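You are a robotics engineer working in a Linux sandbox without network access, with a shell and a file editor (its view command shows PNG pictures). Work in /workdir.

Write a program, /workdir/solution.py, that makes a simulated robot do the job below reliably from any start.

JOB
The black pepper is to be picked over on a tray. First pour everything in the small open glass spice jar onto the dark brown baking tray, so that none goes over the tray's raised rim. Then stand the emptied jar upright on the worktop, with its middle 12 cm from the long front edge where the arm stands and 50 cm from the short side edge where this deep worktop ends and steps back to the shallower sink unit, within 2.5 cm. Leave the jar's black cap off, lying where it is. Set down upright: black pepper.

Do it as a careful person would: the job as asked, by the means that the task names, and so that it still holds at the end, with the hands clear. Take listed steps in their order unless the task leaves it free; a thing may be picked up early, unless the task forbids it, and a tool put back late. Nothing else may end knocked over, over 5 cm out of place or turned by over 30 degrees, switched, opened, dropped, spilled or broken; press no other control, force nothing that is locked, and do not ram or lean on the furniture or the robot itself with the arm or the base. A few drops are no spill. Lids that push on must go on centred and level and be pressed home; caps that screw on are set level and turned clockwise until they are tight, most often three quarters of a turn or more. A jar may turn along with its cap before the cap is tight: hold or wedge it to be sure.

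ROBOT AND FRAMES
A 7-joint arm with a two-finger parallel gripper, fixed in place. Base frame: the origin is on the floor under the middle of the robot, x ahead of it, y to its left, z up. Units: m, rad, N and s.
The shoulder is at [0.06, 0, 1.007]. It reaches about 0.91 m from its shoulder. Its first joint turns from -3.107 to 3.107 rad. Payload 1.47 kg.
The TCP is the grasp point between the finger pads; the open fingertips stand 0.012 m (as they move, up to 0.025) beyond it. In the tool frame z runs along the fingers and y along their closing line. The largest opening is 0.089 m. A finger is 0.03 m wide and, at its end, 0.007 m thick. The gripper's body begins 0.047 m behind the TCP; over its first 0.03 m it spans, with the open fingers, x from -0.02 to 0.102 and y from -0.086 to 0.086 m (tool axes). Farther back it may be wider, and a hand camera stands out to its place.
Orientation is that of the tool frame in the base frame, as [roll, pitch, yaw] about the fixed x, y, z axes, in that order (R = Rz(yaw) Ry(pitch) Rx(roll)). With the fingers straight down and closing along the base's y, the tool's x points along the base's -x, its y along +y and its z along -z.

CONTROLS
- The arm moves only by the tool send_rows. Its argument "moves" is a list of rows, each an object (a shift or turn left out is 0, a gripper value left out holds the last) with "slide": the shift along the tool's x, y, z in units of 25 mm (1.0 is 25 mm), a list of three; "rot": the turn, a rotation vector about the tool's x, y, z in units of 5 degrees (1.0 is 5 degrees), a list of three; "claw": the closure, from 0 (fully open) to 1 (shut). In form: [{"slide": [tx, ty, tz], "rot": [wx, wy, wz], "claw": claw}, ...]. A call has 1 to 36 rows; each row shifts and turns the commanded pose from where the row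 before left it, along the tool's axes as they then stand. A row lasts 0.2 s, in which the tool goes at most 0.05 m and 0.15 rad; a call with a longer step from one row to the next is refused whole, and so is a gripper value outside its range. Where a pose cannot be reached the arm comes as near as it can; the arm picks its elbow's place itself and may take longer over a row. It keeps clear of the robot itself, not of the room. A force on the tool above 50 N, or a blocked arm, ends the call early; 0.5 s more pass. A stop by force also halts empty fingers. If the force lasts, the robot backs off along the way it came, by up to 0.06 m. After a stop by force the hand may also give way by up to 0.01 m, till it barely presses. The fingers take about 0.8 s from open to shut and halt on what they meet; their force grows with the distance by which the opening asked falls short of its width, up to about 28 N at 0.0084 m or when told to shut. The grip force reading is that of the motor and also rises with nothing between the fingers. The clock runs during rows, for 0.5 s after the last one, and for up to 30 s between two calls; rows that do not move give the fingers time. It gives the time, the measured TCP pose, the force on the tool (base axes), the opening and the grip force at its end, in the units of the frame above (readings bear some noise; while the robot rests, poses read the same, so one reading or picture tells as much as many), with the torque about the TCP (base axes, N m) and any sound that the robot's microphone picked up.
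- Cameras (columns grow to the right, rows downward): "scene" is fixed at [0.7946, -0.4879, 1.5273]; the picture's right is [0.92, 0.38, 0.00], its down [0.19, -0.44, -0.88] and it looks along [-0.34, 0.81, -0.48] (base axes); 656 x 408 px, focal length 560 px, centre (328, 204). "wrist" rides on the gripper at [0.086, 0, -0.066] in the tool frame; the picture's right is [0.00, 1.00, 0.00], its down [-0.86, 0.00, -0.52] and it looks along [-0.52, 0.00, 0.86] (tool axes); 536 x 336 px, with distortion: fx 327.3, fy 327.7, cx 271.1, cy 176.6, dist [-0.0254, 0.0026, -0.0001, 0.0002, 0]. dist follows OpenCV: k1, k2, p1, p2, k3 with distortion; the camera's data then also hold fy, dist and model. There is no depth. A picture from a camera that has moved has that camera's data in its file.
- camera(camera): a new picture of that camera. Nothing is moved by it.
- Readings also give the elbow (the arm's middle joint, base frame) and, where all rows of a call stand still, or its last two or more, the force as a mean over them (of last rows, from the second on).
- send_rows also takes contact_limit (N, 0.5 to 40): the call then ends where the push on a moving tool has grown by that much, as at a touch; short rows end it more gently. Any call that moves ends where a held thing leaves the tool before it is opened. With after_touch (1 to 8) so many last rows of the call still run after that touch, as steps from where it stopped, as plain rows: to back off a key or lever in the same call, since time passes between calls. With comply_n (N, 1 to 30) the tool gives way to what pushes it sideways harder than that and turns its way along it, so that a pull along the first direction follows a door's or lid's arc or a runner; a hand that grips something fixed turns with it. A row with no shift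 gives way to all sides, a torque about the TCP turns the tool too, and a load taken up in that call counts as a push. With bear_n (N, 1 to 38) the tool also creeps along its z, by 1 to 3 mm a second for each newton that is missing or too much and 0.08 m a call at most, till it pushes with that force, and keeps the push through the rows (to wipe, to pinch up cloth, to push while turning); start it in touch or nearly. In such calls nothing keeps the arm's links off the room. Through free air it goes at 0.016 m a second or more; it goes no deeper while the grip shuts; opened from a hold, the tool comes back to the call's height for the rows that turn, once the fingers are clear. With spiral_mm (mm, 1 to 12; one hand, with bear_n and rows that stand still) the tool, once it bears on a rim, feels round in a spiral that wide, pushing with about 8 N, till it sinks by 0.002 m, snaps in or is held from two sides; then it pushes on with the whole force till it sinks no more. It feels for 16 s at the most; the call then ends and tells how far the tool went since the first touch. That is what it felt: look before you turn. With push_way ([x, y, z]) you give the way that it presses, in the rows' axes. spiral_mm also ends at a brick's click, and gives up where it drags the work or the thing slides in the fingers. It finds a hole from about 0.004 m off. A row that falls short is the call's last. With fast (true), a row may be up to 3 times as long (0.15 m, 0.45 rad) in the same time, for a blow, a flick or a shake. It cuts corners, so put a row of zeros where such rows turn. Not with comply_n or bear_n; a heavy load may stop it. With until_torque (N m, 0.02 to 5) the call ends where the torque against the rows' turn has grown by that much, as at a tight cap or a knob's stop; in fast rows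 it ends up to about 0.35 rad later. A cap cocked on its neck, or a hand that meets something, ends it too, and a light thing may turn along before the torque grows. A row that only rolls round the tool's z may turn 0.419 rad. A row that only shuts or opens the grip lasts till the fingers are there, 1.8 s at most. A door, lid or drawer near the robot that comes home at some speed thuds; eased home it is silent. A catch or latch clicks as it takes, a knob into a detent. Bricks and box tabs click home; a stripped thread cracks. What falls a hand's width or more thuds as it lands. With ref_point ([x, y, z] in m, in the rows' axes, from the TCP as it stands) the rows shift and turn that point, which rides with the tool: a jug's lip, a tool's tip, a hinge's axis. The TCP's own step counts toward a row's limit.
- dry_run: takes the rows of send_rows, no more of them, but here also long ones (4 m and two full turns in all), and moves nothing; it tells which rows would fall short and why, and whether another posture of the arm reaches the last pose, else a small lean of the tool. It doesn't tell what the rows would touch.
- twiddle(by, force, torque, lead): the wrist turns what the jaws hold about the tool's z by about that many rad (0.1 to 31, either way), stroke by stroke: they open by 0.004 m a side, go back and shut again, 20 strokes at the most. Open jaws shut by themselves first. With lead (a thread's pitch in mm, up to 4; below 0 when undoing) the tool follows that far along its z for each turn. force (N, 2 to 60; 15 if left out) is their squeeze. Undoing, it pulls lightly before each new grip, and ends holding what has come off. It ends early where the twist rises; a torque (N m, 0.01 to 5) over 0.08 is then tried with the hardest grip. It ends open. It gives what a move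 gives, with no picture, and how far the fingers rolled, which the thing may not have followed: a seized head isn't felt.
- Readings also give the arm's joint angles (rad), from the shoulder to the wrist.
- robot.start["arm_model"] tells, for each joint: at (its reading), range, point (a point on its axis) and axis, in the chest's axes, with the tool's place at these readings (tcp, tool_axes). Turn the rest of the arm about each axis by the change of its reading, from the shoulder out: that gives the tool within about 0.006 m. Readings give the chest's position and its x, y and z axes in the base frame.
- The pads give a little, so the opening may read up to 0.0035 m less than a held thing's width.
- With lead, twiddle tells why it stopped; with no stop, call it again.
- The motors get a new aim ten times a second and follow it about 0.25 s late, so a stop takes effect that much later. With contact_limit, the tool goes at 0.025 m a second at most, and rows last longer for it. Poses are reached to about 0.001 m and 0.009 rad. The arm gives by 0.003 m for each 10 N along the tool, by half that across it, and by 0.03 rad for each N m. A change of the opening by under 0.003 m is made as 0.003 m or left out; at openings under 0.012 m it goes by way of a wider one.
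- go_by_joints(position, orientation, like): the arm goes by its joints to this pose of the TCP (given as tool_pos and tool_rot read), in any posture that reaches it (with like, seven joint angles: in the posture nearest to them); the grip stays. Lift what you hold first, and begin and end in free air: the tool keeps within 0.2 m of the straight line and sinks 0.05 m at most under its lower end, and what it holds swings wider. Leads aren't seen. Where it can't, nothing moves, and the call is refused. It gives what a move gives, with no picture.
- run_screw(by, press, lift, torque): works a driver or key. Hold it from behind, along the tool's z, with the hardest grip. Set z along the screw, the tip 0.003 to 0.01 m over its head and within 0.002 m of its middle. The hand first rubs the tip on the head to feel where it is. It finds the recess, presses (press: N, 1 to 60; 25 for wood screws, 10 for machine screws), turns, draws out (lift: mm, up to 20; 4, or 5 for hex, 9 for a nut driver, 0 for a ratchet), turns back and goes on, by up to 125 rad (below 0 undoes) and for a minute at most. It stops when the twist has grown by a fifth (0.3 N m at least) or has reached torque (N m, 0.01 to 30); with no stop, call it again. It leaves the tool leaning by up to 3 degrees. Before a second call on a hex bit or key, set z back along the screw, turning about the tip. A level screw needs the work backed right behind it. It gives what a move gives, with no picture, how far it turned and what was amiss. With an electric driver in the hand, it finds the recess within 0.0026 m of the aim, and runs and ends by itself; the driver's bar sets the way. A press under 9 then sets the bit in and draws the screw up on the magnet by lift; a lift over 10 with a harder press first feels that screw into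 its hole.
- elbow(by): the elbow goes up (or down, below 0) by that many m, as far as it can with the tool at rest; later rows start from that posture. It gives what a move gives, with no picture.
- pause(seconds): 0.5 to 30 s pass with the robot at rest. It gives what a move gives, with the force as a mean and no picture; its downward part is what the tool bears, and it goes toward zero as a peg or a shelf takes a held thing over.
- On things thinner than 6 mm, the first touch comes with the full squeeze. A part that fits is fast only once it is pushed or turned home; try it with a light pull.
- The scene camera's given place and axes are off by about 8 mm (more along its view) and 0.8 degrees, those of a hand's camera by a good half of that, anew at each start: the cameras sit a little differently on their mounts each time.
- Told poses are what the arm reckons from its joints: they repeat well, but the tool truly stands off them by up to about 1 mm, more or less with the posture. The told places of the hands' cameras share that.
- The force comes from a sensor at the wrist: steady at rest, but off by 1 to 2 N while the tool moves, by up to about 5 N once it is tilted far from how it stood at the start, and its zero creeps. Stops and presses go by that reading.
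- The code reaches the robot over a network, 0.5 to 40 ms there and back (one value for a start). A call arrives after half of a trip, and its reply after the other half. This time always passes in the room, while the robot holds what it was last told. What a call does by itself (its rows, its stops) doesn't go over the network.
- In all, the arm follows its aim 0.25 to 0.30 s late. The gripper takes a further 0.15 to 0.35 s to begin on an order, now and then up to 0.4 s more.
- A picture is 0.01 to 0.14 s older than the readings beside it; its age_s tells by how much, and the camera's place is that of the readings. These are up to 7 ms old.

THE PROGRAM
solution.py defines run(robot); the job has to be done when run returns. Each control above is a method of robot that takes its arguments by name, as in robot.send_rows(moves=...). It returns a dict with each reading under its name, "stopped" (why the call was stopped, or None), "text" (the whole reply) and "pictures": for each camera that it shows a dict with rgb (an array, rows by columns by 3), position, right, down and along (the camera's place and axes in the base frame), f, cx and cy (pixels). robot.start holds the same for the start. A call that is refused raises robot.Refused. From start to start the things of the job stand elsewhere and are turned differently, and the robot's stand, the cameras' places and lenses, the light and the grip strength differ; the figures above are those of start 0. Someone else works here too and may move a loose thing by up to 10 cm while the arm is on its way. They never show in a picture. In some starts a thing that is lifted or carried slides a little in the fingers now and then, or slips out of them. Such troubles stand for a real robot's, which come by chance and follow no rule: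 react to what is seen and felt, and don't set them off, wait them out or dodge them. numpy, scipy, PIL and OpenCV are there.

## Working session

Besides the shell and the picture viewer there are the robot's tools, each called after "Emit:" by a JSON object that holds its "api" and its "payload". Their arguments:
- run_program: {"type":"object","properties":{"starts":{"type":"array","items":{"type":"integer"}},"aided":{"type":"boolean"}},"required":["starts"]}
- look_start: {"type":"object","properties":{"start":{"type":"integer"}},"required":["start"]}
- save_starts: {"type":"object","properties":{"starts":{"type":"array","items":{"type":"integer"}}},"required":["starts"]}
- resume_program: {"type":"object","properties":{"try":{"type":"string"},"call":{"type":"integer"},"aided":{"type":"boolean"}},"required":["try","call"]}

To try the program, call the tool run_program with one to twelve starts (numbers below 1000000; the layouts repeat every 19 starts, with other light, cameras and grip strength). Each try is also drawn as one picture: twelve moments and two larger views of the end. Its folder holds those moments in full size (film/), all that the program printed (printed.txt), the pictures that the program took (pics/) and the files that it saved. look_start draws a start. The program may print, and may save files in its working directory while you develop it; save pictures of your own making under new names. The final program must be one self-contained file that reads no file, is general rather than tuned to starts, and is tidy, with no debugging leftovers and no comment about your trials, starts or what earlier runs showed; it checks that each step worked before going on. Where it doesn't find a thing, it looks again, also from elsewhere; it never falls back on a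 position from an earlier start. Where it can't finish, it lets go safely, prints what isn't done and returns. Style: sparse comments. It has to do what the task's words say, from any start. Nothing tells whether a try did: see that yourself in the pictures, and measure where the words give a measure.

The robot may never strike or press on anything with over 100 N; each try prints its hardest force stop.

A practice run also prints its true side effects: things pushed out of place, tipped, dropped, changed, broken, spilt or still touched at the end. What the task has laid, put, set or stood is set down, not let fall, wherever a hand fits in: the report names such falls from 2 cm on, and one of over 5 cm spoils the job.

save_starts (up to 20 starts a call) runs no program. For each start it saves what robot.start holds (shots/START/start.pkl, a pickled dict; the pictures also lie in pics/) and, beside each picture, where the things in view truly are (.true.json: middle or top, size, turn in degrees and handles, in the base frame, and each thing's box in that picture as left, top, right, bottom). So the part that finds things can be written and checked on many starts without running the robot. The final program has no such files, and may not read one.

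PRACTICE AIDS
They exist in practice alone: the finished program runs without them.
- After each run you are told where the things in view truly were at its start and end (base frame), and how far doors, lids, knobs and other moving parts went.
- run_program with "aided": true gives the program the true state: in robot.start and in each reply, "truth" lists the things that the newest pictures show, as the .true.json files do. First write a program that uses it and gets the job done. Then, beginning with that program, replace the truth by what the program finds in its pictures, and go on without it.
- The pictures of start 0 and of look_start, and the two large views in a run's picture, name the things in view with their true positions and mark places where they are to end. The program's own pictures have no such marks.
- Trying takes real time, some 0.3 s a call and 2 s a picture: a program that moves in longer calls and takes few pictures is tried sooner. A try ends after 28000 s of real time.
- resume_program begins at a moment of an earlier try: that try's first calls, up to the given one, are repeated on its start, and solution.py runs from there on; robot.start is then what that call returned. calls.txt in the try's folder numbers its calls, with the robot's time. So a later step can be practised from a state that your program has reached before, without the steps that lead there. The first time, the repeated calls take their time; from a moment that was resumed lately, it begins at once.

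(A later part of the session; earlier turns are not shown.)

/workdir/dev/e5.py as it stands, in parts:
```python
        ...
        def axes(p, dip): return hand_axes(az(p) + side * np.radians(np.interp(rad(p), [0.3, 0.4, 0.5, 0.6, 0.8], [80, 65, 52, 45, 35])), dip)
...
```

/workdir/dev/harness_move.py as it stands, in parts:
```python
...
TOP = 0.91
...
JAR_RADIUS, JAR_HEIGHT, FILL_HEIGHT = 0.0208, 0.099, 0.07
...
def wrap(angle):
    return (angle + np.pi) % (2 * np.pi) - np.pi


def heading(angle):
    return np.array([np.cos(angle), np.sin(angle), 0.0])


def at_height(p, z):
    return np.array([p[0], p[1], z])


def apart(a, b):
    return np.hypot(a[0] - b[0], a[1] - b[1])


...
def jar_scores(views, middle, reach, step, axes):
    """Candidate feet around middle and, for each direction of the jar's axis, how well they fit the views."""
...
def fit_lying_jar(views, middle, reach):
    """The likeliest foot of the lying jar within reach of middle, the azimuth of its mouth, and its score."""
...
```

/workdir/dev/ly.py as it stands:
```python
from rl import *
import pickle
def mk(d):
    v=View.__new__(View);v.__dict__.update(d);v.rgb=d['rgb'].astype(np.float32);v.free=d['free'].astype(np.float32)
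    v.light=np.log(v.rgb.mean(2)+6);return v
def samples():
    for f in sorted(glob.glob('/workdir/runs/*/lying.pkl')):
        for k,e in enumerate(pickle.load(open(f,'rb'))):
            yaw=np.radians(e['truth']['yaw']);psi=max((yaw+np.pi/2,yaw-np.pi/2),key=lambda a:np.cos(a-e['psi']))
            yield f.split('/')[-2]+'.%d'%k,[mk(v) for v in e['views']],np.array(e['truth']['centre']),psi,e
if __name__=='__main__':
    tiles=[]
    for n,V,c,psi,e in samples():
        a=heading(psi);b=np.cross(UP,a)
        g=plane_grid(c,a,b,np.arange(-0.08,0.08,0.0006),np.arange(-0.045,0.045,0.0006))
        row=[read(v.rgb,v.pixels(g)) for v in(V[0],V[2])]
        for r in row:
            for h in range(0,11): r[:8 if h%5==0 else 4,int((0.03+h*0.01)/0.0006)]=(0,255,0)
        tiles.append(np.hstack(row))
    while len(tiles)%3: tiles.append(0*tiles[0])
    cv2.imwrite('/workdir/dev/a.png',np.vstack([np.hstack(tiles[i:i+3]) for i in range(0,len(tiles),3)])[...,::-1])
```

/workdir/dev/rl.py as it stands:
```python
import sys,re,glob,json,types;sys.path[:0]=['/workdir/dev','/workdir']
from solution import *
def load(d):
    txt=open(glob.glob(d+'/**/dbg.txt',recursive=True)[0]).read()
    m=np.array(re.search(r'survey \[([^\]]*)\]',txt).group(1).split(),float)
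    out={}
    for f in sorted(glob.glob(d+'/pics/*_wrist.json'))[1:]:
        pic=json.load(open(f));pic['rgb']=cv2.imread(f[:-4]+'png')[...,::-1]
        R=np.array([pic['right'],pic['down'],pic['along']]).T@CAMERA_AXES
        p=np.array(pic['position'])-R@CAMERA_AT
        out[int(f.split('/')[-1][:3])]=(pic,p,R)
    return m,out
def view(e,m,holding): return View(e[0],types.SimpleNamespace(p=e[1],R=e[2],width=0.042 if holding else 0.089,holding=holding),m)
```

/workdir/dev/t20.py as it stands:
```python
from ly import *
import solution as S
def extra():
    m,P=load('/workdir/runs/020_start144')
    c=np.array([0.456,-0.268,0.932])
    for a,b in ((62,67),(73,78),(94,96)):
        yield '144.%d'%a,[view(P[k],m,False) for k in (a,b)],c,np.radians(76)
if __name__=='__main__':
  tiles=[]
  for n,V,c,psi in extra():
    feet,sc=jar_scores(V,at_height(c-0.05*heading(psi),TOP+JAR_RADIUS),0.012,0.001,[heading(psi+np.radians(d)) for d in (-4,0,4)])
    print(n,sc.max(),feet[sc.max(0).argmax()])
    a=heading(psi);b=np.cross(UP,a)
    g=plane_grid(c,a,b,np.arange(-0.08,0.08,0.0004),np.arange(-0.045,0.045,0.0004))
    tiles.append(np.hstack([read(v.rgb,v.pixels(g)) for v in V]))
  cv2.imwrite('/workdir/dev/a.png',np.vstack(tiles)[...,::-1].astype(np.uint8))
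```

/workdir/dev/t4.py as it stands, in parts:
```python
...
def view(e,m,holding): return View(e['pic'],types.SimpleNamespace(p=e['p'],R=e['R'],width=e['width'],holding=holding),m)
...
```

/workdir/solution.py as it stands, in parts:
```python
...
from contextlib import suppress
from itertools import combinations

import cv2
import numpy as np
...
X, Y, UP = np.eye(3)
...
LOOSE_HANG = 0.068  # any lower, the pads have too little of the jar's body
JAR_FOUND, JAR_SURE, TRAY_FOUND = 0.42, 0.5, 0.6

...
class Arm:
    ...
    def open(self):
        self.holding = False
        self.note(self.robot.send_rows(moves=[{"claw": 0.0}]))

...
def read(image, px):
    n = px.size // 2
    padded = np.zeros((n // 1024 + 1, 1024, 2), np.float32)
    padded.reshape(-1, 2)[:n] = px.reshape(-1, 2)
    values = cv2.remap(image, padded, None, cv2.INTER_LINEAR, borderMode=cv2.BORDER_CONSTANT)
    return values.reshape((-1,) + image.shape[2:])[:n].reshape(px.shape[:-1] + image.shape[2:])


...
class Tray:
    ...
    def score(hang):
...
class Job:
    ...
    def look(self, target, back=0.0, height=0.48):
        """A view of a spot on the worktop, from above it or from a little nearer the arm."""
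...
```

```bash
cd /workdir; sed -n 421,921p solution.py
```

```text
    return np.percentile(detail * view.sees(px), 95)


# Jar

def edge_directions(view, sigma):
    """Edge directions as doubled-angle vectors, of about unit length along clean edges."""
    gy, gx = np.gradient(blur(view.light, 0.7))
    norm = gx * gx + gy * gy + 0.015 ** 2
    return blur(np.dstack([gy * gy - gx * gx, -2 * gx * gy]) / norm[..., None], sigma) * view.free[..., None]


def jar_outline(eye, feet, axis):
    """Points, tangents and weights along the edges that the jar, standing or lying, shows to the eye."""
    out = eye - feet
    out -= (out * axis).sum(-1, keepdims=True) * axis
    distance = np.linalg.norm(out, axis=-1, keepdims=True) + 1e-6
    near = (out / distance)[:, None]
    side = np.cross(axis, near)
    graze = np.arccos(np.minimum(JAR_RADIUS / distance, 1))
    aslant, full = np.minimum(distance / 0.12, 1), np.ones_like(distance)
    arc, heights = np.linspace(-1, 1, 12), np.linspace(0.008, 0.064, 12)[:, None]
    parts = [(JAR_RADIUS, sign * graze + 0 * arc, heights, aslant) for sign in (-1, 1)]
    if axis[2]:
        parts += [(NECK_RADIUS, full * np.arange(32) * np.pi / 16, JAR_HEIGHT, full),
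                  (JAR_RADIUS, np.pi + (np.pi - graze) * arc, FILL_HEIGHT, full),
                  (JAR_RADIUS, graze * arc, 0.003, aslant)]
    else:
        neck = np.linspace(THROAT_HEIGHT, JAR_HEIGHT - 0.002, 6)[:, None]
        parts += [(JAR_RADIUS, full * arc, height, full) for height in BODY_ENDS]
        parts += [(JAR_RADIUS, full * arc, height, full / 2) for height in LABEL_ENDS]
        parts += [(NECK_RADIUS, sign * graze + np.zeros(6), neck, full) for sign in (-1, 1)]
    points, tangents, weights = [], [], []
    for radius, angle, height, weight in parts:
        c, s = np.cos(angle)[..., None], np.sin(angle)[..., None]
        points.append(feet[:, None] + radius * (c * near + s * side) + height * axis)
        tangents.append(c * side - s * near if np.isscalar(height) else axis + 0 * c)
        weights.append(weight + 0 * angle)
    return np.hstack(points), np.hstack(tangents), np.hstack(weights)


def outline_match(view, edges, points, tangents, weights):
    """How well the picture's edges run along an outline, and how much of the outline is in view."""
    px = view.pixels(points)
    tx, ty = np.moveaxis(view.pixels(points + 0.001 * tangents) - px, -1, 0)
    ex, ey = np.moveaxis(read(edges, px), -1, 0)
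    agreement = (ex * (tx * tx - ty * ty) + ey * 2 * tx * ty) / (tx * tx + ty * ty + 1e-9)
    weights = weights / weights.sum(-1, keepdims=True)
    return (agreement * weights).sum(-1), (view.sees(px) * weights).sum(-1)


def jar_scores(views, middle, reach, step, axes):
    """Candidate feet around middle and, for each direction of the jar's axis, how well they fit the views."""
    span = np.arange(-reach, reach, step)
    feet = plane_grid(middle, X, Y, span, span).reshape(-1, 3)
    edges = [edge_directions(view, max(1.0, 0.42 * step * view.f[0] / (view.at[2] - TOP))) for view in views]
    shades = [(blur(view.light, 2) < np.percentile(view.light, 92) - 0.3) * view.free for view in views]
    total, seen = np.zeros((2, len(axes), len(feet)))
    for k, axis in enumerate(axes):
        fills = [view.pixels(feet + 0.062 * axis) for view in views]
        dark = np.any([read(shade, px) > 0.5 for shade, px in zip(shades, fills)], axis=0)
        for view, edge, px in zip(views, edges, fills):
            candidates = np.flatnonzero(dark & view.sees(px))
            for i in range(0, len(candidates), 3000):
                part = candidates[i:i + 3000]
                score, share = outline_match(view, edge, *jar_outline(view.at, feet[part], axis))
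                total[k, part] += score
                seen[k, part] += share
    return feet, total / np.maximum(seen, 0.8 * min(len(views), 3))


def fit_jar(views, middle, reach):
    """The likeliest foot of the standing jar within reach of middle, and its score."""
    for step in (0.003, 0.0007):
        feet, scores = jar_scores(views, middle, reach, step, [UP])
        middle, reach = feet[scores.argmax()], 0.005
    return middle, scores.max()


def fit_lying_jar(views, middle, reach):
    """The likeliest foot of the lying jar within reach of middle, the azimuth of its mouth, and its score."""
    middle, azimuths = middle + JAR_RADIUS * UP, np.radians(np.arange(0, 360, 10))
    for step in (0.004, 0.001):
        feet, scores = jar_scores(views, middle, reach, step, [heading(azimuth) for azimuth in azimuths])
        k, i = np.unravel_index(scores.argmax(), scores.shape)
        middle, azimuth, reach = feet[i], azimuths[k], 0.008
        azimuths = azimuth + np.radians(np.arange(-8, 9, 2))
    return middle, azimuth, scores.max()


def jar_hang(view, arm):
    """How far the held jar's foot hangs below the TCP, from the dark disc in its neck; at most if it is askew."""
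    ahead, across = unit(at_height(arm.R[:, 2], 0)), arm.R[:, 1]
    angles = np.linspace(-2, 2, 48)[:, None]
    spokes = np.cos(angles) * ahead + np.sin(angles) * across
    centres = plane_grid(arm.p, ahead, across, np.arange(-0.012, 0.012, 0.0007), np.arange(-0.005, 0.005, 0.0007))
    light, soft, frame = blur(view.light, 1.2), blur(view.light, 5), np.ones_like(view.light)

    def score(hang):
        throats = centres.reshape(-1, 1, 3) + (THROAT_HEIGHT - hang) * UP
        rings = [view.pixels(throats + (THROAT_RADIUS + off) * spokes) for off in (0.0008, -0.0008, -0.004)]
        outer, inner, core = [read(light, px) for px in rings]
        middle = read(soft, view.pixels(throats + 0.004 * ahead))
        contrast = np.tanh((outer - inner - np.abs(inner - middle) / 2 - np.abs(core - middle) / 2) / 0.3)
        seen = read(frame, rings[0]) > 0.99
        return ((contrast * seen).sum(1) / np.maximum(seen.sum(1), 30)).max()

    hang = max(np.arange(0.025, 0.096, 0.002), key=score)
    return hang if score(hang) > 0.25 and arm.width > BODY_WIDTHS[0] else JAR_HEIGHT


# The job

class Job:
    def __init__(self, robot):
        self.robot, self.arm = robot, Arm(robot)
        self.mount = np.zeros(6)
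        self.hang = GRIP_HEIGHT
        self.pours = 0
        self.bare = np.inf
        self.tray_refound = self.poured = self.placed = False

    def snap(self):
        reply = self.robot.camera(camera="wrist")
        return View(reply["pictures"]["wrist"], self.arm, self.mount)

    def look(self, target, back=0.0, height=0.48):
        """A view of a spot on the worktop, from above it or from a little nearer the arm."""
        arm = self.arm
        azimuth = min((arm.azimuth(target) + 2) % (2 * np.pi) - 2, MAST_AZIMUTH)
        radius = np.clip((target - arm.shoulder) @ heading(azimuth) - back, 0.32, 0.6)
        eye = arm.shoulder + radius * heading(azimuth) + height * UP
        along, right = unit(target - eye), heading(azimuth - np.pi / 2)
        right = unit(right - (right @ along) * along)
        R = np.column_stack([right, np.cross(along, right), along]) @ CAMERA_AXES
        with suppress(Blocked):
            arm.go(eye - R @ CAMERA_AT, R, [azimuth, -0.3, 0, 1.3, 0, 1.3, 0])
        return self.snap()

    def look_twice(self, target):
        first, arm = self.look(target), self.arm
        with suppress(Blocked):
            arm.move(arm.p + 0.05 * arm.R[:, 1] + 0.035 * heading(arm.azimuth(arm.p)))
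        return [first, self.snap()]

    def station(self, along, inward):
        return self.front + along * self.along + inward * self.inward

    def set_front(self, angle, offset):
        self.inward, self.along = heading(angle), heading(angle - np.pi / 2)
        self.front = self.arm.shoulder + (offset - self.arm.shoulder @ self.inward) * self.inward

    def survey(self):
        arm = self.arm
        for azimuth in arm.azimuth(arm.p) + np.array([0, -0.7, 0.7, -1.4, 1.4]):
            pairs = [self.look_twice(arm.shoulder + 0.38 * heading(azimuth))]
            front = stone_border(stone_points(pairs[0]), azimuth + np.radians(np.arange(-80, 81)), 0.1, 0.6)
            if front:
                break
        else:
            raise Stuck("the worktop's front edge wasn't found")
        self.set_front(*front)
        pairs += [self.look_twice(self.station(along, 0.1)) for along in (0.33, 0.0, -0.4)]
        views = sum(pairs, []) + [self.look(self.station(0.07, 0.42), back=0.22)]
        self.mount = mount_error(views, self.station(0, 0.2))
        for view in views:
            view.correct(self.mount)
        self.find_goal(pairs, front)
        self.find_tray(views[-1])
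        self.jar, score = fit_jar(views, self.station(0, 0.2), 0.6)
        dbg("survey", self.mount.round(4), "goal", self.goal.round(4), "tray", self.tray.centre.round(3), round(self.tray.fit, 2), round(self.tray.seen, 2), "jar", self.jar.round(3), round(score, 2))
        if score < JAR_FOUND:
            self.search_jar([])

    def find_goal(self, pairs, front):
        points = np.vstack([stone_points(pair) for pair in pairs])
        front = stone_border(points, front[0] + np.radians(np.arange(-30, 30.1, 0.2)), 0.1, 0.6)
        if not front:
            raise Stuck("the worktop's front edge wasn't found")
        self.set_front(*front)
        for farther in (-0.6, -0.25, -0.8, None):
            depth = (points[:, :2] - self.front[:2]) @ self.inward[:2]
            side = stone_border(points[(depth > 0.02) & (depth < 0.22)], [front[0] - np.pi / 2], -1.2, 0.2)
            if side:
                break
            if farther is None:
                raise Stuck("the worktop's side edge wasn't found")
            pairs.append(self.look_twice(self.station(farther, 0.12)))
            points = np.vstack([points, stone_points(pairs[-1])])
        corner, views = self.station(side[1] - self.front @ self.along, 0), sum(pairs, [])
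        from_side = FROM_SIDE + edge_offset(views, corner, self.inward, self.along, 0.02, 0.22)
        from_front = FROM_FRONT + edge_offset(views, corner, self.along, self.inward, 0.25, 0.75)
        self.goal = corner + from_side * self.along + from_front * self.inward
        self.side = 1 if self.arm.azimuth(self.goal) > 0 else -1

    def find_tray(self, view):
        views = [view]
        for elsewhere in ((-0.25, 0.4), (0.35, 0.4), (0, 0.2), (0, 0.55), None):
            tray = Tray(views, self.station(0, 0.35), 0.55, np.radians(np.arange(0, 180, 4)))
            if tray.fit > TRAY_FOUND and tray.seen > 0.75:
                self.tray = tray.refit(views)
                return
            if elsewhere:
                glimpsed = tray.fit > TRAY_FOUND and tray.seen > 0.15
                views.append(self.look(tray.centre if glimpsed else self.station(*elsewhere), back=0.22))
        raise Stuck("the tray wasn't found")

    def floor(self, p):
        return at_height(p, TOP + TRAY_FLOOR * (self.tray.margin(p) > 0))

    def credible(self, foot, score):
        """The dark jar shows less against the tray, where it is believed only near its last place."""
        return score > (0.3 if self.tray.margin(foot) > 0 and apart(foot, self.jar) < 0.03 else JAR_FOUND)

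    def search_jar(self, likely):
        """Look over the worktop until the jar shows, and stand it up if it lies."""
        stations = ((0, 0.12), (0.33, 0.12), (0.1, 0.42), (-0.3, 0.12))
        best, best_score = None, 0.0
        for spot in likely + [self.station(*station) for station in stations]:
            spot = at_height(spot, TOP)
            views = [self.look(spot, back=back, height=0.4) for back in (0.04, 0.16)]
            foot, score = fit_jar(views, spot, 0.3)
            dbg("search", foot.round(3), round(score, 2))
            if score > best_score and self.credible(foot, score):
                best, best_score = foot, score
            if best_score > JAR_SURE:
                break
            lying = self.sight_lying_jar(views, spot)
            if lying:
                return self.stand_up(*lying)
        if best is None:
            raise Stuck("the jar wasn't found")
        self.jar = self.floor(best)

    def sight_lying_jar(self, views, spot):
        """The foot and azimuth of the jar if closer looks show it lying at rest, else None."""
        foot, azimuth, score = fit_lying_jar(views, spot, 0.25)
        dbg("lying", foot.round(3), round(np.degrees(azimuth)), round(score, 2))
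        for _ in range(3):
            last, middle = foot, self.floor(foot + JAR_HEIGHT / 2 * heading(azimuth))
            if score < 0.37 or (middle - self.front) @ self.inward < 0.01:
                break
            foot, azimuth, score = fit_lying_jar([self.look(middle, height=0.3)], middle, 0.15)
            dbg("lying", foot.round(3), round(np.degrees(azimuth)), round(score, 2))
            if score > JAR_FOUND and apart(foot, last) < 0.01:
                return foot, azimuth
        return None

    def sight_jar(self, reach):
        """Update the jar's place from a new picture; tell how far it changed, or None if it isn't seen."""
        views = [self.snap()]
        foot, score = fit_jar(views, self.floor(self.jar), 0.02)
        if score < JAR_SURE:
            foot, score = fit_jar(views, self.floor(self.jar), reach)
        dbg("sight", foot.round(4), round(score, 2))
        if not self.credible(foot, score):
            return None
        change, self.jar = apart(foot, self.jar), self.floor(foot)
        return change

    def hand_azimuth(self, p):
        """The fingers point across the line from the shoulder, the more so the nearer p is."""
        radius = apart(p, self.arm.shoulder)
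        slant = np.interp(radius, [0.3, 0.4, 0.5, 0.6, 0.8], [80, 65, 52, 45, 35])
        return self.arm.azimuth(p) + self.side * np.radians(slant)

    def grip_pose(self, foot, back=0.0, rise=0.0):
        R = hand_axes(self.hand_azimuth(foot), GRIP_DIP)
        return foot + (GRIP_HEIGHT + rise) * UP - back * R[:, 2], R

    def back_off(self):
        with suppress(Blocked):
            self.arm.move(self.arm.p - 0.10 * self.arm.R[:, 2] + 0.02 * UP, step=0.015)

    def rise(self):
        with suppress(Blocked):
            self.arm.move(at_height(self.arm.p, max(self.arm.p[2], TOP + 0.23)))

    def pick_up(self):
        arm, side = self.arm, self.side
        for tries in range(6):
            self.rise()
            p, R = self.grip_pose(self.jar, 0.16, 0.11)
            arm.go(p, R, [arm.azimuth(p) - 0.4 * side, 0, 0, 2.2, 1.4 * side, 1.2, -2.2 * side])
            change = self.sight_jar(0.15)
            if change is not None and change < 0.03 and self.close_in():
                return
            if change is None or tries % 2:
                self.rise()
                self.search_jar([self.jar])
        raise Stuck("the jar couldn't be gripped")

    def close_in(self):
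        arm = self.arm
        arm.move(*self.grip_pose(self.jar, 0.10, 0.02))
        change = self.sight_jar(0.13)
        if change is None or change > 0.015:
            return False
        arm.move(*self.grip_pose(self.jar, 0.05), step=0.015)
        change = self.sight_jar(0.02)
        if change is not None and change < 0.01:
            arm.move(*self.grip_pose(self.jar), step=0.01, contact_limit=8)
            arm.shut()
            if arm.holding:
                return True
            arm.open()
        self.back_off()
        return False

    def stand_up(self, foot, azimuth):
        """Take the jar, lying with its mouth toward azimuth, from above and stand it before the tray."""
        arm = self.arm
        grip = self.floor(foot + 0.057 * heading(azimuth)) + 0.029 * UP
        above = at_height(grip, TOP + 0.12)
        radial = arm.azimuth(grip)
        azimuth = radial + wrap(azimuth - radial)
        upright, leaning = hand_axes(azimuth, np.pi / 2), hand_axes(azimuth, np.pi / 2 + RAISING_DIP)
        arm.go(above + 0.03 * UP, upright, [radial, 0, 0, 1.6, 0, 1.5, radial - azimuth])
        arm.move(grip + 0.035 * UP, leaning)
        arm.move(grip, step=0.01, contact_limit=8)
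        arm.shut()
        if not arm.holding:
            raise Blocked("the lying jar couldn't be gripped")
        arm.move(above, upright, step=0.01)
        spot = at_height(self.lookout(), above[2])
        final = self.hand_azimuth(spot)
        arm.follow([(above + t * (spot - above), hand_axes(azimuth + t * (final - azimuth), np.pi / 2))
                    for t in np.linspace(0, 1, 37)[1:]])
        arm.move(at_height(spot, TOP + 0.09), hand_axes(final, RAISING_DIP))
        self.release()

    def carry_height(self):
        return TOP + max(GRIP_HEIGHT, self.hang) + CLEARANCE

    def lift(self, extra=0.0):
        if abs(self.carry_height() + extra - self.arm.p[2]) > 0.003:
            self.arm.move(at_height(self.arm.p, self.carry_height() + extra), step=0.01)

    def carry(self, p, R=None):
        """Bring the jar over p by feel: where the load changes, see how it hangs, and go higher if at the rim."""
        arm, extra = self.arm, 0.0
        R = self.grip_pose(p)[1] if R is None else R
        for stops in range(10):
            self.lift(extra)
            with suppress(Blocked):
                return arm.move(at_height(p, arm.p[2]), R, step=0.01, contact_limit=1 + 0.1 * stops)
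            dbg("stop", round(self.tray.margin(arm.p), 3), round(apart(p, arm.p), 3))
            self.check_grip()
            if abs(self.tray.margin(arm.p)) < 0.035:
                extra += 0.005
        raise Blocked("the jar's way is blocked")

    def check_grip(self):
        view = self.snap()
        self.hang = jar_hang(view, self.arm)
        dbg("hang", round(self.hang, 3), self.arm.p.round(3), self.arm.width)
        if self.hang > LOOSE_HANG:
            raise Slipped("the jar slid down in the fingers")
        return view

    def lookout(self):
        """A spot just outside the rim, as far to the front as lets the hand's camera face the tray."""
        for bearing in np.radians(np.arange(0, 61, 3)):
            toward = turn(UP, self.side * bearing) @ self.inward
            local = np.abs(turn(UP, -self.tray.yaw) @ toward)[:2] + 1e-6
            spot = self.tray.centre - ((TRAY_SIZE / 2 + 0.06) / local).min() * toward
            if heading(self.hand_azimuth(spot)) @ toward > np.cos(np.radians(20)):
                break
        return spot

    def aim(self):
        """The spot the pepper is to fall on: the tray's middle, as far as the arm reaches."""
        centre = self.tray.centre
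        return centre - max(0, apart(centre, self.arm.shoulder) - 0.78) * heading(self.arm.azimuth(centre))

    def pour_pose(self, roll):
        """The pose with the jar rolled over by that many degrees, its mouth ending just short of the aim."""
        aim = self.aim()

        def attitude(degrees):
            R = hand_axes(self.hand_azimuth(aim), np.interp(degrees, [0, 70, 150, 180], [GRIP_DIP, 0.1, 0.1, -0.09]))
            return turn(R[:, 2], self.side * np.radians(degrees)) @ R

        mouth = at_height(attitude(135) @ attitude(0).T @ UP, 0)
        R = attitude(roll)
        z = max(self.carry_height(), TOP + TRAY_RIM + 0.008 - (HAND_CORNERS @ R[2]).min())
        return at_height(aim - (JAR_HEIGHT - self.hang) * mouth - 0.025 * unit(mouth), z), R

    def reach_tray(self):
        """Bring the jar over the tray, following it if it was moved; give the view of it from the lookout."""
        confirmed = 0
        for _ in range(5):
            self.carry(self.lookout())
            view = self.check_grip()
            tray = self.tray.refit([view])
            dbg("tray", tray.centre.round(3), round(tray.fit, 2), round(tray.seen, 2))
            clear = tray.fit > 0.5 and tray.seen > 0.25
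            if not clear and not self.tray_refound:
                break
            if clear and apart(tray.centre, self.tray.centre) > 0.03:
                self.tray = tray
                continue
            confirmed += 1
            self.carry(*self.pour_pose(0))
            tray = self.tray.refit([self.check_grip()])
            dbg("over", tray.centre.round(3), round(tray.fit, 2), round(tray.seen, 2))
            if confirmed > 1 or apart(tray.centre, self.tray.centre) < 0.04:
                return view
        raise TrayLost("the tray's place stayed uncertain")

    def pour(self):
        arm = self.arm
        self.bare = min(self.bare, graininess(self.reach_tray(), self.aim()))
        rolls = np.r_[0:95:5, 96:181:2]
        poses = [self.pour_pose(roll) for roll in rolls]
        self.pours += 1
        with suppress(Blocked):
            arm.follow(poses)
        arm.wait(1.5)
        reached = rolls[np.argmax([np.trace(R.T @ arm.R) for _, R in poses])]
        arm.follow([self.pour_pose(roll) for roll in np.linspace(reached, 0, 37)[1:]])
        self.check_grip()
        self.carry(self.lookout())
        after = self.check_grip()
        dbg("grain", reached, self.bare, graininess(after, self.aim()))
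        self.poured = reached > 165 and graininess(after, self.aim()) > 1.5 * self.bare

    def release(self):
        """Lower a held jar until it stands, which two touches at one height confirm, and clear the hand."""
        arm = self.arm
        with suppress(Slipped):
            for _ in range(4):
                height = arm.p[2]
                if not (arm.holding and arm.touch_down(TOP + 0.03)) or height - arm.p[2] < 0.003:
                    break
        dbg("down", arm.p.round(4), arm.width)
        if arm.width < 0.08:
            self.jar = self.floor(arm.p)
            arm.open()
        self.back_off()

    def let_go(self):
        """Stand a held jar on flat ground, off the rim, and clear the hand."""
        arm = self.arm
        with suppress(Mishap):
            if arm.holding and self.hang <= LOOSE_HANG and self.tray.margin(arm.p) > -0.03:
                self.carry(self.lookout())
        margin, inward = self.tray.margin(arm.p), unit(at_height(self.tray.centre - arm.p, 0))
        with suppress(Mishap):
            if arm.holding and abs(margin) < 0.03:
                arm.move(arm.p + 0.005 * UP, step=0.005)
                arm.move(arm.p + np.copysign(0.045, margin) * inward, step=0.005)
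        self.release()

    def attempt(self):
        self.pick_up()
        self.hang = GRIP_HEIGHT
        self.lift()
        self.check_grip()
        while not self.poured and self.pours < 3:
            self.pour()
        self.carry(self.goal)
        self.release()
        self.placed = self.sight_jar(0.06) is not None and apart(self.jar, self.goal) < 0.012

    def run(self):
        self.survey()
        for _ in range(14):
            try:
                self.attempt()
                trouble = "the jar didn't come to stand at its spot"
            except Mishap as mishap:
                trouble = str(mishap)
                dbg("mishap", trouble, self.arm.p.round(3), self.arm.width)
                self.let_go()
                if isinstance(mishap, TrayLost):
                    self.rise()
                    self.find_tray(self.look(self.tray.centre, back=0.22))
                    self.tray_refound = True
            if self.placed:
                return
        raise Stuck(trouble)


def run(robot):
    job = Job(robot)
    try:
        job.run()
    except (Stuck, Mishap, robot.Refused) as trouble:
        print(f"Stopped: {trouble}.")
        if job.arm.holding:
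            job.let_go()
    job.rise()
    if not job.poured:
        print("Not done: the pepper wasn't seen poured out on the tray.")
    if not job.placed:
        print("Not done: the jar wasn't seen standing at its spot.")


def dbg(*a):
    print(*a, file=open("dbg.txt", "a"))
```

```bash
cd /workdir; cat dev/t23.py; echo ------; cat dev/harness_drop.txt; echo ------; cat dev/harness_lie.py | tail -80; echo -----; cat dev/spill.py; cat dev/heaps.sh; cat dev/sm.sh
```

```text
from t20 import *
import inspect
from multiprocessing import Pool
src=inspect.getsource(S.jar_outline)
def setv(wl,rings,wr):
    t=src.replace("full / 2) for height in LABEL_ENDS]","full*%f) for height in LABEL_ENDS]+[(NECK_RADIUS, full*arc, h, full*%f) for h in %r]"%(wl,wr,rings))
    exec(t,S.__dict__)
pos=[]
for n,V,c,psi,e in samples(): pos+=[(n,V[:2],c,psi),(n+'c',V[2:],c,psi)]
ex=list(extra());pos+=ex[:2]+[(n+'s',V[:1],c,psi) for n,V,c,psi in ex[:2]]
m,P=load('/workdir/runs/021_start158');pos.append(('158',[view(P[111],m,False)],np.r_[0.502,0.28,0.931]+0.05*heading(np.radians(272)),np.radians(272)))
m,P=load('/workdir/runs/026_start1')
for ks in ((92,94),(97,),(99,),(92,94,97)): pos.append(('r1%s'%(ks,),[view(P[k],m,False) for k in ks],np.r_[0.154,0.695,0.936],np.radians(92)))
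m,P=load('/workdir/runs/026_start12')
for ks in ((92,94),(102,),(92,94,102)): pos.append(('r12%s'%(ks,),[view(P[k],m,False) for k in ks],np.r_[0.674,0.377,0.936],np.radians(17)))
def one(a):
    par,i=a;setv(*par);n,V,c,psi=pos[i];c=at_height(c,max(c[2],TOP+JAR_RADIUS))
    out=[]
    for p,mid in ((psi,c-0.05*heading(psi)),(psi+np.pi,c+0.018*heading(psi))):
        feet,sc=S.jar_scores(V,mid,0.018,0.001,[heading(p+np.radians(d)) for d in range(-6,7,3)])
        out.append(sc.max())
    return out
if __name__=='__main__':
  for par in ((1,(),1),(.5,(),1),(.5,(0.097,),1),(.5,(0.081,0.097),.7),(.7,(0.078,0.084,0.09,0.097),.5)):
    R=np.array(Pool(2).map(one,[(par,i) for i in range(len(pos))]))
    d=R[:,0]-R[:,1];o=np.argsort(d)[:5]
    print(par,'min true',np.sort(R[:,0])[:4].round(2),'margins',[(pos[i][0],round(d[i],2)) for i in o],'median',np.median(d).round(2))
    print('   ',R[-7:].round(2).tolist())
------


import os
rng = np.random.default_rng(int.from_bytes(os.urandom(4), "little"))
PLAN = [(0, rng.choice([-0.03, -0.022, -0.01, 0.0, 0.012, 0.025, 0.06, 0.1])), (1, rng.choice([0.1, 0.07, 0.03, 0.015, 0.0, -0.02, -0.05]))]
_follow, _init = Arm.follow, Job.__init__
def init(self, robot):
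    _init(self, robot); self.arm.job = self
def follow(self, poses, **o):
    job = self.job
    if self.holding and o.get("contact_limit", 9) < 2.5:
        for phase, m in PLAN:
            ms = np.array([job.tray.margin(p) for p, _ in poses]) - m
            k = np.flatnonzero(np.diff(ms > 0))
            if phase == min(job.pours, 1) and len(k):
                k = k[0] + 1
                _follow(self, poses[:k], **o)
                PLAN.remove((phase, m))
                self.robot.send_rows(moves=[{"claw": 0.49}])
                r = self.robot.send_rows(moves=[{"claw": 1.0}])
                go_on = rng.random() < 0.5
                dbg("mishap FAKE x drop%d@%.3f%s" % (phase, job.tray.margin(self.p), "+" * go_on), r["width"])
                self.note(r)
                if go_on:
                    return _follow(self, poses[k:], **o)
                raise Blocked("fake")
    _follow(self, poses, **o)
Arm.follow, Job.__init__ = follow, init
------
            except (Slipped, Blocked, TrayLost) as mishap:
                trouble = str(mishap)
                dbg("mishap", trouble, self.arm.p.round(3), self.arm.width)
                self.let_go()
                if isinstance(mishap, TrayLost):
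                    self.rise()
                    self.find_tray(self.look(self.tray.centre, back=0.22))
                    self.tray_refound = True
            if self.placed:
                return
        raise Stuck(trouble)


def run(robot):
    job = Job(robot)
    try:
        job.run()
    except (Stuck, Blocked, robot.Refused) as trouble:
        print(f"Stopped: {trouble}.")
        if job.arm.holding:
            job.let_go()
    with suppress(Blocked):
        job.rise()
    if not job.poured:
        print("Not done: the pepper wasn't seen poured out on the tray.")
    if not job.placed:
        print("Not done: the jar wasn't seen standing at its spot.")


def dbg(*a):
    print(*a, file=open("dbg.txt", "a"))


import pickle


def run(robot):
    job = Job(robot)
    arm = job.arm
    job.survey()
    rng = np.random.default_rng(int(abs(job.jar[0]) * 1e6))
    log = []
    def truth():
        r = robot.camera(camera="wrist")
        return {t["name"]: t for t in r["truth"]}.get("black pepper jar")
    for k in range(3):
        try:
            job.pick_up()
            arm.move(at_height(arm.p, TOP + 0.13), step=0.01)
            spot = arm.shoulder + 0.62 * heading(arm.azimuth(job.tray.centre))
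            if k < 2 or job.tray.margin(spot) < 0.06:
                spot = job.goal + rng.uniform(-0.08, 0.25) * job.along + rng.uniform(-0.02, 0.04) * job.inward
            radial = arm.azimuth(spot)
            psi = radial + rng.uniform(-np.pi, np.pi)
            a0 = job.hand_azimuth(arm.p)
            arm.move(arm.p, hand_axes(a0, np.pi / 2))
            p0, p1 = arm.p.copy(), at_height(spot, TOP + 0.13)
            arm.follow([(p0 + t * (p1 - p0), hand_axes(a0 + t * (psi - a0), np.pi / 2)) for t in np.linspace(0, 1, 37)[1:]])
            arm.move(job.floor(spot) + 0.05 * UP, hand_axes(psi, np.pi / 2 + GRIP_DIP), step=0.01)
            arm.touch_down(job.floor(spot)[2] + 0.028)
            arm.open()
            job.back_off()
            job.rise()
            off = np.r_[rng.uniform(-0.08, 0.08, 2), 0]
            views = [job.look(spot + off, back=back, height=0.4) for back in (0.04, 0.16)]
            t = truth()
            c = np.array(t["centre"])
            views += [job.look(at_height(c, TOP), back=0.0, height=0.3)]
            t2 = truth()
            dbg("lie", k, spot.round(3), round(np.degrees(wrap(psi - radial))), round(np.degrees(wrap(psi))), t, t2["centre"])
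            log.append(dict(views=[{n: getattr(v, n) for n in ("at", "axes", "f", "centre", "k1", "k2")} | {"rgb": v.rgb.astype(np.uint8), "free": v.free > 0} for v in views],
                            truth=t2, first=t, psi=psi, spot=spot + off, tray=(job.tray.centre, job.tray.yaw)))
            pickle.dump(log, open("lying.pkl", "wb"))
            job.stand_up(np.array(t2["centre"]) - 0.05 * heading(psi), psi)
            dbg("stood", job.jar.round(3), truth())
        except (Blocked, Slipped, Stuck) as e:
            dbg("fail", k, repr(e), arm.p.round(3), arm.q.round(2), arm.width)
            job.let_go()
            break
    job.rise()
-----
import cv2,glob,sys,numpy as np
out=[]
for d in sorted(glob.glob('/workdir/runs/%s_*'%sys.argv[1])):
    f=sorted(glob.glob(d+'/film/*.png'))
    a,b=[cv2.imread(x).astype(np.float32) for x in (f[0],f[-1])]
    D=np.log(b.mean(2)+8)-np.log(a.mean(2)+8)
    D=cv2.GaussianBlur(D,(0,0),.6)-cv2.medianBlur(D,5)
    im=np.clip(b*1.3,0,255)
    im[D<-.09]=(0,0,255); im[D>.09]=(0,255,0)
    cv2.putText(im,d[-3:],(5,20),0,.7,(0,255,255),2)
    out.append(im.astype(np.uint8))
while len(out)%3: out.append(out[0]*0)
cv2.imwrite('/workdir/dev/a.png',np.vstack([np.hstack(out[i:i+3]) for i in range(0,len(out),3)]))
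#!/bin/bash
cd /workdir; python3 dev/mont.py dev/a.png 4 0.75 $(for d in runs/$1_*; do ls $d/pics/*_wrist.png | tail -2 | head -1; done)
#!/bin/bash
# one line per try
for d in /workdir/runs/$1_*; do echo "$(basename $d): $(cat $d/printed.txt | tr '\n' ' ') $(awk '/^hang/{printf "h%d ",$2*1000} /^tray/{printf "T%s ",$(NF-1)} /^mishap/{printf "<%s %s> ",$4,$NF} /^grain/{printf "g%d:%.1f ",$2,$4/($3+1e-9)} /^search/{printf "S%s ",$NF} /^sight/{printf "s%s ",$NF} /^over/{printf "o "} /^stop/{printf "[X %s %s] ",$2,$3} /^lying/{printf "L%s ",$NF}' $d/dbg.txt)"; done
```

```bash
cd /workdir/dev; cat t20.py | head -60; cat > t24.py <<'EOF'
from t20 import *
from multiprocessing import Pool
pos=[]
for n,V,c,psi,e in samples(): pos+=[(n+'01',V[:2],c,psi),(n+'12',V[1:],c,psi),(n+'02',V[::2],c,psi),(n+'012',V,c,psi)]
m,P=load('/workdir/runs/026_start1')
for ks in ((92,94),(92,97),(94,97),(94,99),(92,94,97),(92,94,97,99)): pos.append(('r1%s'%(ks,),[view(P[k],m,False) for k in ks],np.r_[0.154,0.695,0.936],np.radians(92)))
m,P=load('/workdir/runs/026_start12')
for ks in ((92,94),(92,102),(94,102),(92,94,102)): pos.append(('r12%s'%(ks,),[view(P[k],m,False) for k in ks],np.r_[0.674,0.377,0.936],np.radians(17)))
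def one(i):
    n,V,c,psi=pos[i];c=at_height(c,max(c[2],TOP+JAR_RADIUS))
    out=[]
    for p,mid in ((psi,c-0.05*heading(psi)),(psi+np.pi,c+0.018*heading(psi))):
        feet,sc=S.jar_scores(V,mid,0.018,0.001,[heading(p+np.radians(d)) for d in range(-6,7,3)])
        out.append(sc.max())
    f,a,s=S.fit_lying_jar(V,at_height(c,TOP),0.15)
    return out+[np.degrees(wrap(a-psi)),apart(f,c-0.05*heading(psi)),s]
if __name__=='__main__':
    R=np.array(Pool(2).map(one,range(len(pos))))
    for p,r in zip(pos,R):
        if r[0]-r[1]<0.05 or abs(r[2])>15 or p[0][0]=='r': print(p[0],r.round(3),round(r[0]-r[1],3))
    print(len(pos))
EOF
timeout 570 python3 t24.py
```

```text
from ly import *
import solution as S
def extra():
    m,P=load('/workdir/runs/020_start144')
    c=np.array([0.456,-0.268,0.932])
    for a,b in ((62,67),(73,78),(94,96)):
        yield '144.%d'%a,[view(P[k],m,False) for k in (a,b)],c,np.radians(76)
if __name__=='__main__':
  tiles=[]
  for n,V,c,psi in extra():
    feet,sc=jar_scores(V,at_height(c-0.05*heading(psi),TOP+JAR_RADIUS),0.012,0.001,[heading(psi+np.radians(d)) for d in (-4,0,4)])
    print(n,sc.max(),feet[sc.max(0).argmax()])
    a=heading(psi);b=np.cross(UP,a)
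    g=plane_grid(c,a,b,np.arange(-0.08,0.08,0.0004),np.arange(-0.045,0.045,0.0004))
    tiles.append(np.hstack([read(v.rgb,v.pixels(g)) for v in V]))
  cv2.imwrite('/workdir/dev/a.png',np.vstack(tiles)[...,::-1].astype(np.uint8))
r1(92, 94) [0.519 0.438 2.    0.003 0.527] 0.081
r1(92, 97) [4.76e-01 4.38e-01 1.76e+02 6.40e-02 4.31e-01] 0.038
r1(94, 97) [0.462 0.416 2.    0.005 0.506] 0.046
r1(94, 99) [4.61e-01 4.28e-01 1.78e+02 6.30e-02 4.40e-01] 0.033
r1(92, 94, 97) [0.494 0.427 2.    0.004 0.491] 0.066
r1(92, 94, 97, 99) [4.85e-01 4.32e-01 1.78e+02 6.40e-02 4.34e-01] 0.053
r12(92, 94) [   0.458    0.351 -149.       0.184    0.367] 0.107
r12(92, 102) [0.447 0.373 1.    0.005 0.433] 0.074
r12(94, 102) [ 0.42   0.346 -1.     0.008  0.413] 0.073
r12(92, 94, 102) [   0.454    0.348 -147.       0.183    0.375] 0.105
54
```

```bash
cd /workdir; python3 - <<'EOF'
s=open('solution.py').read()
old=s[s.index("def fit_lying_jar"):s.index("def jar_hang")]
new='''def fit_lying_jar(views, middle, reach):
    """The likeliest foot of the lying jar within reach of middle, the azimuth of its mouth, and its score."""
    def fits(middle, reach, step, azimuths):
        feet, scores = jar_scores(views, middle, reach, step, [heading(azimuth) for azimuth in azimuths])
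        return list(zip(feet[scores.argmax(1)], azimuths, scores.max(1)))

    rough = fits(middle + JAR_RADIUS * UP, reach, 0.004, np.radians(np.arange(0, 360, 10)))
    fine = [fit for foot, azimuth, _ in sorted(rough, key=itemgetter(2))[-10:]
            for fit in fits(foot, 0.008, 0.001, azimuth + np.radians(np.arange(-6, 7, 2)))]
    return max(fine, key=itemgetter(2))


'''
s=s.replace(old,new).replace("from itertools import combinations\n","from itertools import combinations\nfrom operator import itemgetter\n")
open('solution.py','w').write(s)
EOF
cd dev; cat ly.py | head -30; time timeout 570 python3 t24.py
```

```text
from rl import *
import pickle
def mk(d):
    v=View.__new__(View);v.__dict__.update(d);v.rgb=d['rgb'].astype(np.float32);v.free=d['free'].astype(np.float32)
    v.light=np.log(v.rgb.mean(2)+6);return v
def samples():
    for f in sorted(glob.glob('/workdir/runs/*/lying.pkl')):
        for k,e in enumerate(pickle.load(open(f,'rb'))):
            yaw=np.radians(e['truth']['yaw']);psi=max((yaw+np.pi/2,yaw-np.pi/2),key=lambda a:np.cos(a-e['psi']))
            yield f.split('/')[-2]+'.%d'%k,[mk(v) for v in e['views']],np.array(e['truth']['centre']),psi,e
if __name__=='__main__':
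    tiles=[]
    for n,V,c,psi,e in samples():
        a=heading(psi);b=np.cross(UP,a)
        g=plane_grid(c,a,b,np.arange(-0.08,0.08,0.0006),np.arange(-0.045,0.045,0.0006))
        row=[read(v.rgb,v.pixels(g)) for v in(V[0],V[2])]
        for r in row:
            for h in range(0,11): r[:8 if h%5==0 else 4,int((0.03+h*0.01)/0.0006)]=(0,255,0)
        tiles.append(np.hstack(row))
    while len(tiles)%3: tiles.append(0*tiles[0])
    cv2.imwrite('/workdir/dev/a.png',np.vstack([np.hstack(tiles[i:i+3]) for i in range(0,len(tiles),3)])[...,::-1])
r1(92, 94) [0.519 0.438 2.    0.003 0.527] 0.081
r1(92, 97) [0.476 0.438 2.    0.005 0.463] 0.038
r1(94, 97) [0.462 0.416 2.    0.005 0.506] 0.046
r1(94, 99) [0.461 0.428 2.    0.005 0.498] 0.033
r1(92, 94, 97) [0.494 0.427 2.    0.004 0.491] 0.066
r1(92, 94, 97, 99) [0.485 0.432 2.    0.005 0.481] 0.053
r12(92, 94) [0.458 0.351 1.    0.005 0.433] 0.107
r12(92, 102) [0.447 0.373 1.    0.005 0.433] 0.074
r12(94, 102) [ 0.42   0.346 -1.     0.008  0.413] 0.073
r12(92, 94, 102) [0.454 0.348 1.    0.005 0.435] 0.105
54
real	2m55.582s
user	4m49.021s
sys	0m37.667s
```

```bash
cd /workdir; python3 - <<'EOF'
s=open('solution.py').read()
old="""            foot, azimuth, score = fit_lying_jar([self.look(middle, height=0.3)], middle, 0.15)
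"""
new="""            views = [self.look(middle, back=0.16, height=0.4), self.look(middle, height=0.3)]
            foot, azimuth, score = fit_lying_jar(views, middle, 0.15)
"""
assert old in s
s=s.replace(old,new)
old="""            if score > JAR_FOUND and apart(foot, last) < 0.01:
"""
new="""            if score > LYING_FOUND and apart(foot, last) < 0.01:
"""
assert old in s
s=s.replace(old,new)
s=s.replace("JAR_FOUND, JAR_SURE, TRAY_FOUND = 0.42, 0.5, 0.6","JAR_FOUND, JAR_SURE, LYING_FOUND, TRAY_FOUND = 0.42, 0.5, 0.4, 0.6")
open('solution.py','w').write(s)
EOF
cp solution.py dev/sol_v9.py
cd dev; cat > t25.py <<'EOF'
# false positives of the lying fit on views with no lying jar
from t20 import *
from multiprocessing import Pool
import re
neg=[]
for d in sorted(glob.glob('/workdir/runs/02[45]_*'))[:16]:
    m,P=load(d); ks=sorted(P)
    neg.append((d,m,[P[ks[8]]]))
def one(i):
    d,m,pp=neg[i]
    V=[view(p,m,False) for p in pp]
    a=V[0].axes[2];c=V[0].at+a*(TOP-V[0].at[2])/a[2]
    f,az,s=S.fit_lying_jar(V,c,0.25)
    return d[-8:],f.round(2),round(np.degrees(az)),round(s,2)
if __name__=='__main__':
    for r in Pool(2).map(one,range(len(neg))): print(r)
EOF
timeout 570 python3 t25.py
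```

```text
('start173', array([0.72, 0.56, 0.93]), 310, np.float64(0.34))
('start174', array([ 0.8 , -0.02,  0.93]), 256, np.float64(0.38))
('start176', array([ 0.66, -0.52,  0.93]), 140, np.float64(0.36))
('start178', array([0.89, 0.68, 0.93]), 218, np.float64(0.36))
('start179', array([0.5 , 0.35, 0.93]), 140, np.float64(0.37))
('start180', array([0.76, 0.47, 0.93]), 48, np.float64(0.4))
('start181', array([0.76, 0.49, 0.93]), 134, np.float64(0.36))
('start182', array([ 0.7 , -0.55,  0.93]), 224, np.float64(0.36))
('start183', array([0.51, 0.42, 0.93]), 318, np.float64(0.36))
('start184', array([ 0.77, -0.04,  0.93]), 204, np.float64(0.35))
('start185', array([0.82, 0.63, 0.93]), 40, np.float64(0.48))
('start186', array([0.64, 0.57, 0.93]), 228, np.float64(0.39))
('start187', array([0.51, 0.52, 0.93]), 310, np.float64(0.37))
('start188', array([0.8 , 0.55, 0.93]), 224, np.float64(0.37))
('start189', array([0.47, 0.51, 0.93]), 320, np.float64(0.38))
('start190', array([0.42, 0.46, 0.93]), 312, np.float64(0.41))
```

```bash
cd /workdir/dev; cat > t25.py <<'EOF'
from t20 import *
from multiprocessing import Pool
import re
neg=[]
for d in sorted(glob.glob('/workdir/runs/02[45]_*'))[:20]:
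    m,P=load(d); ks=sorted(P)
    neg.append((d,m,[P[ks[8]],P[ks[5]]]))
def one(i):
    d,m,pp=neg[i]
    V=[view(p,m,False) for p in pp]
    a=V[0].axes[2];c=V[0].at+a*(TOP-V[0].at[2])/a[2]
    f,az,s=S.fit_lying_jar(V,c,0.25)
    return d[-8:],f.round(2),round(np.degrees(az)),round(s,2)
if __name__=='__main__':
    for r in Pool(2).map(one,range(len(neg))): print(r)
EOF
timeout 570 python3 t25.py
```

```text
('start173', array([0.55, 0.37, 0.93]), 312, np.float64(0.34))
('start174', array([0.52, 0.05, 0.93]), 350, np.float64(0.34))
('start176', array([ 0.27, -0.59,  0.93]), 310, np.float64(0.35))
('start178', array([0.59, 0.35, 0.93]), 142, np.float64(0.32))
('start179', array([0.5 , 0.35, 0.93]), 138, np.float64(0.36))
('start180', array([0.54, 0.27, 0.93]), 50, np.float64(0.33))
('start181', array([0.57, 0.3 , 0.93]), 140, np.float64(0.33))
('start182', array([ 0.51, -0.36,  0.93]), 220, np.float64(0.33))
('start183', array([0.8 , 0.33, 0.93]), 230, np.float64(0.36))
('start184', array([ 0.55, -0.32,  0.93]), 20, np.float64(0.35))
('start185', array([0.58, 0.31, 0.93]), 54, np.float64(0.31))
('start186', array([0.47, 0.44, 0.93]), 310, np.float64(0.36))
('start187', array([0.51, 0.51, 0.93]), 310, np.float64(0.34))
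('start188', array([0.7 , 0.23, 0.93]), 306, np.float64(0.28))
('start189', array([0.73, 0.25, 0.93]), 138, np.float64(0.34))
('start190', array([0.43, 0.46, 0.93]), 308, np.float64(0.38))
('start191', array([0.38, 0.5 , 0.93]), 4, np.float64(0.34))
('start192', array([0.55, 0.37, 0.93]), 312, np.float64(0.33))
('start193', array([0.54, 0.03, 0.93]), 258, np.float64(0.36))
('start194', array([ 0.4 , -0.47,  0.93]), 50, np.float64(0.34))
```

```bash
cd /workdir; sed -e 's/^PLAN = .*/PLAN = [(int(rng.integers(2)), rng.choice([0.018, 0.022, 0.025]))]/' dev/harness_drop.txt > dev/harness_drop2.txt; cat dev/sol_v9.py dev/harness_drop2.txt > solution.py; python3 -c "import ast;ast.parse(open('solution.py').read())"; tail -25 solution.py | head -8
```

```text
rng = np.random.default_rng(int.from_bytes(os.urandom(4), "little"))
PLAN = [(int(rng.integers(2)), rng.choice([0.018, 0.022, 0.025]))]
_follow, _init = Arm.follow, Job.__init__
def init(self, robot):
    _init(self, robot); self.arm.job = self
def follow(self, poses, **o):
    job = self.job
    if self.holding and o.get("contact_limit", 9) < 2.5:
```

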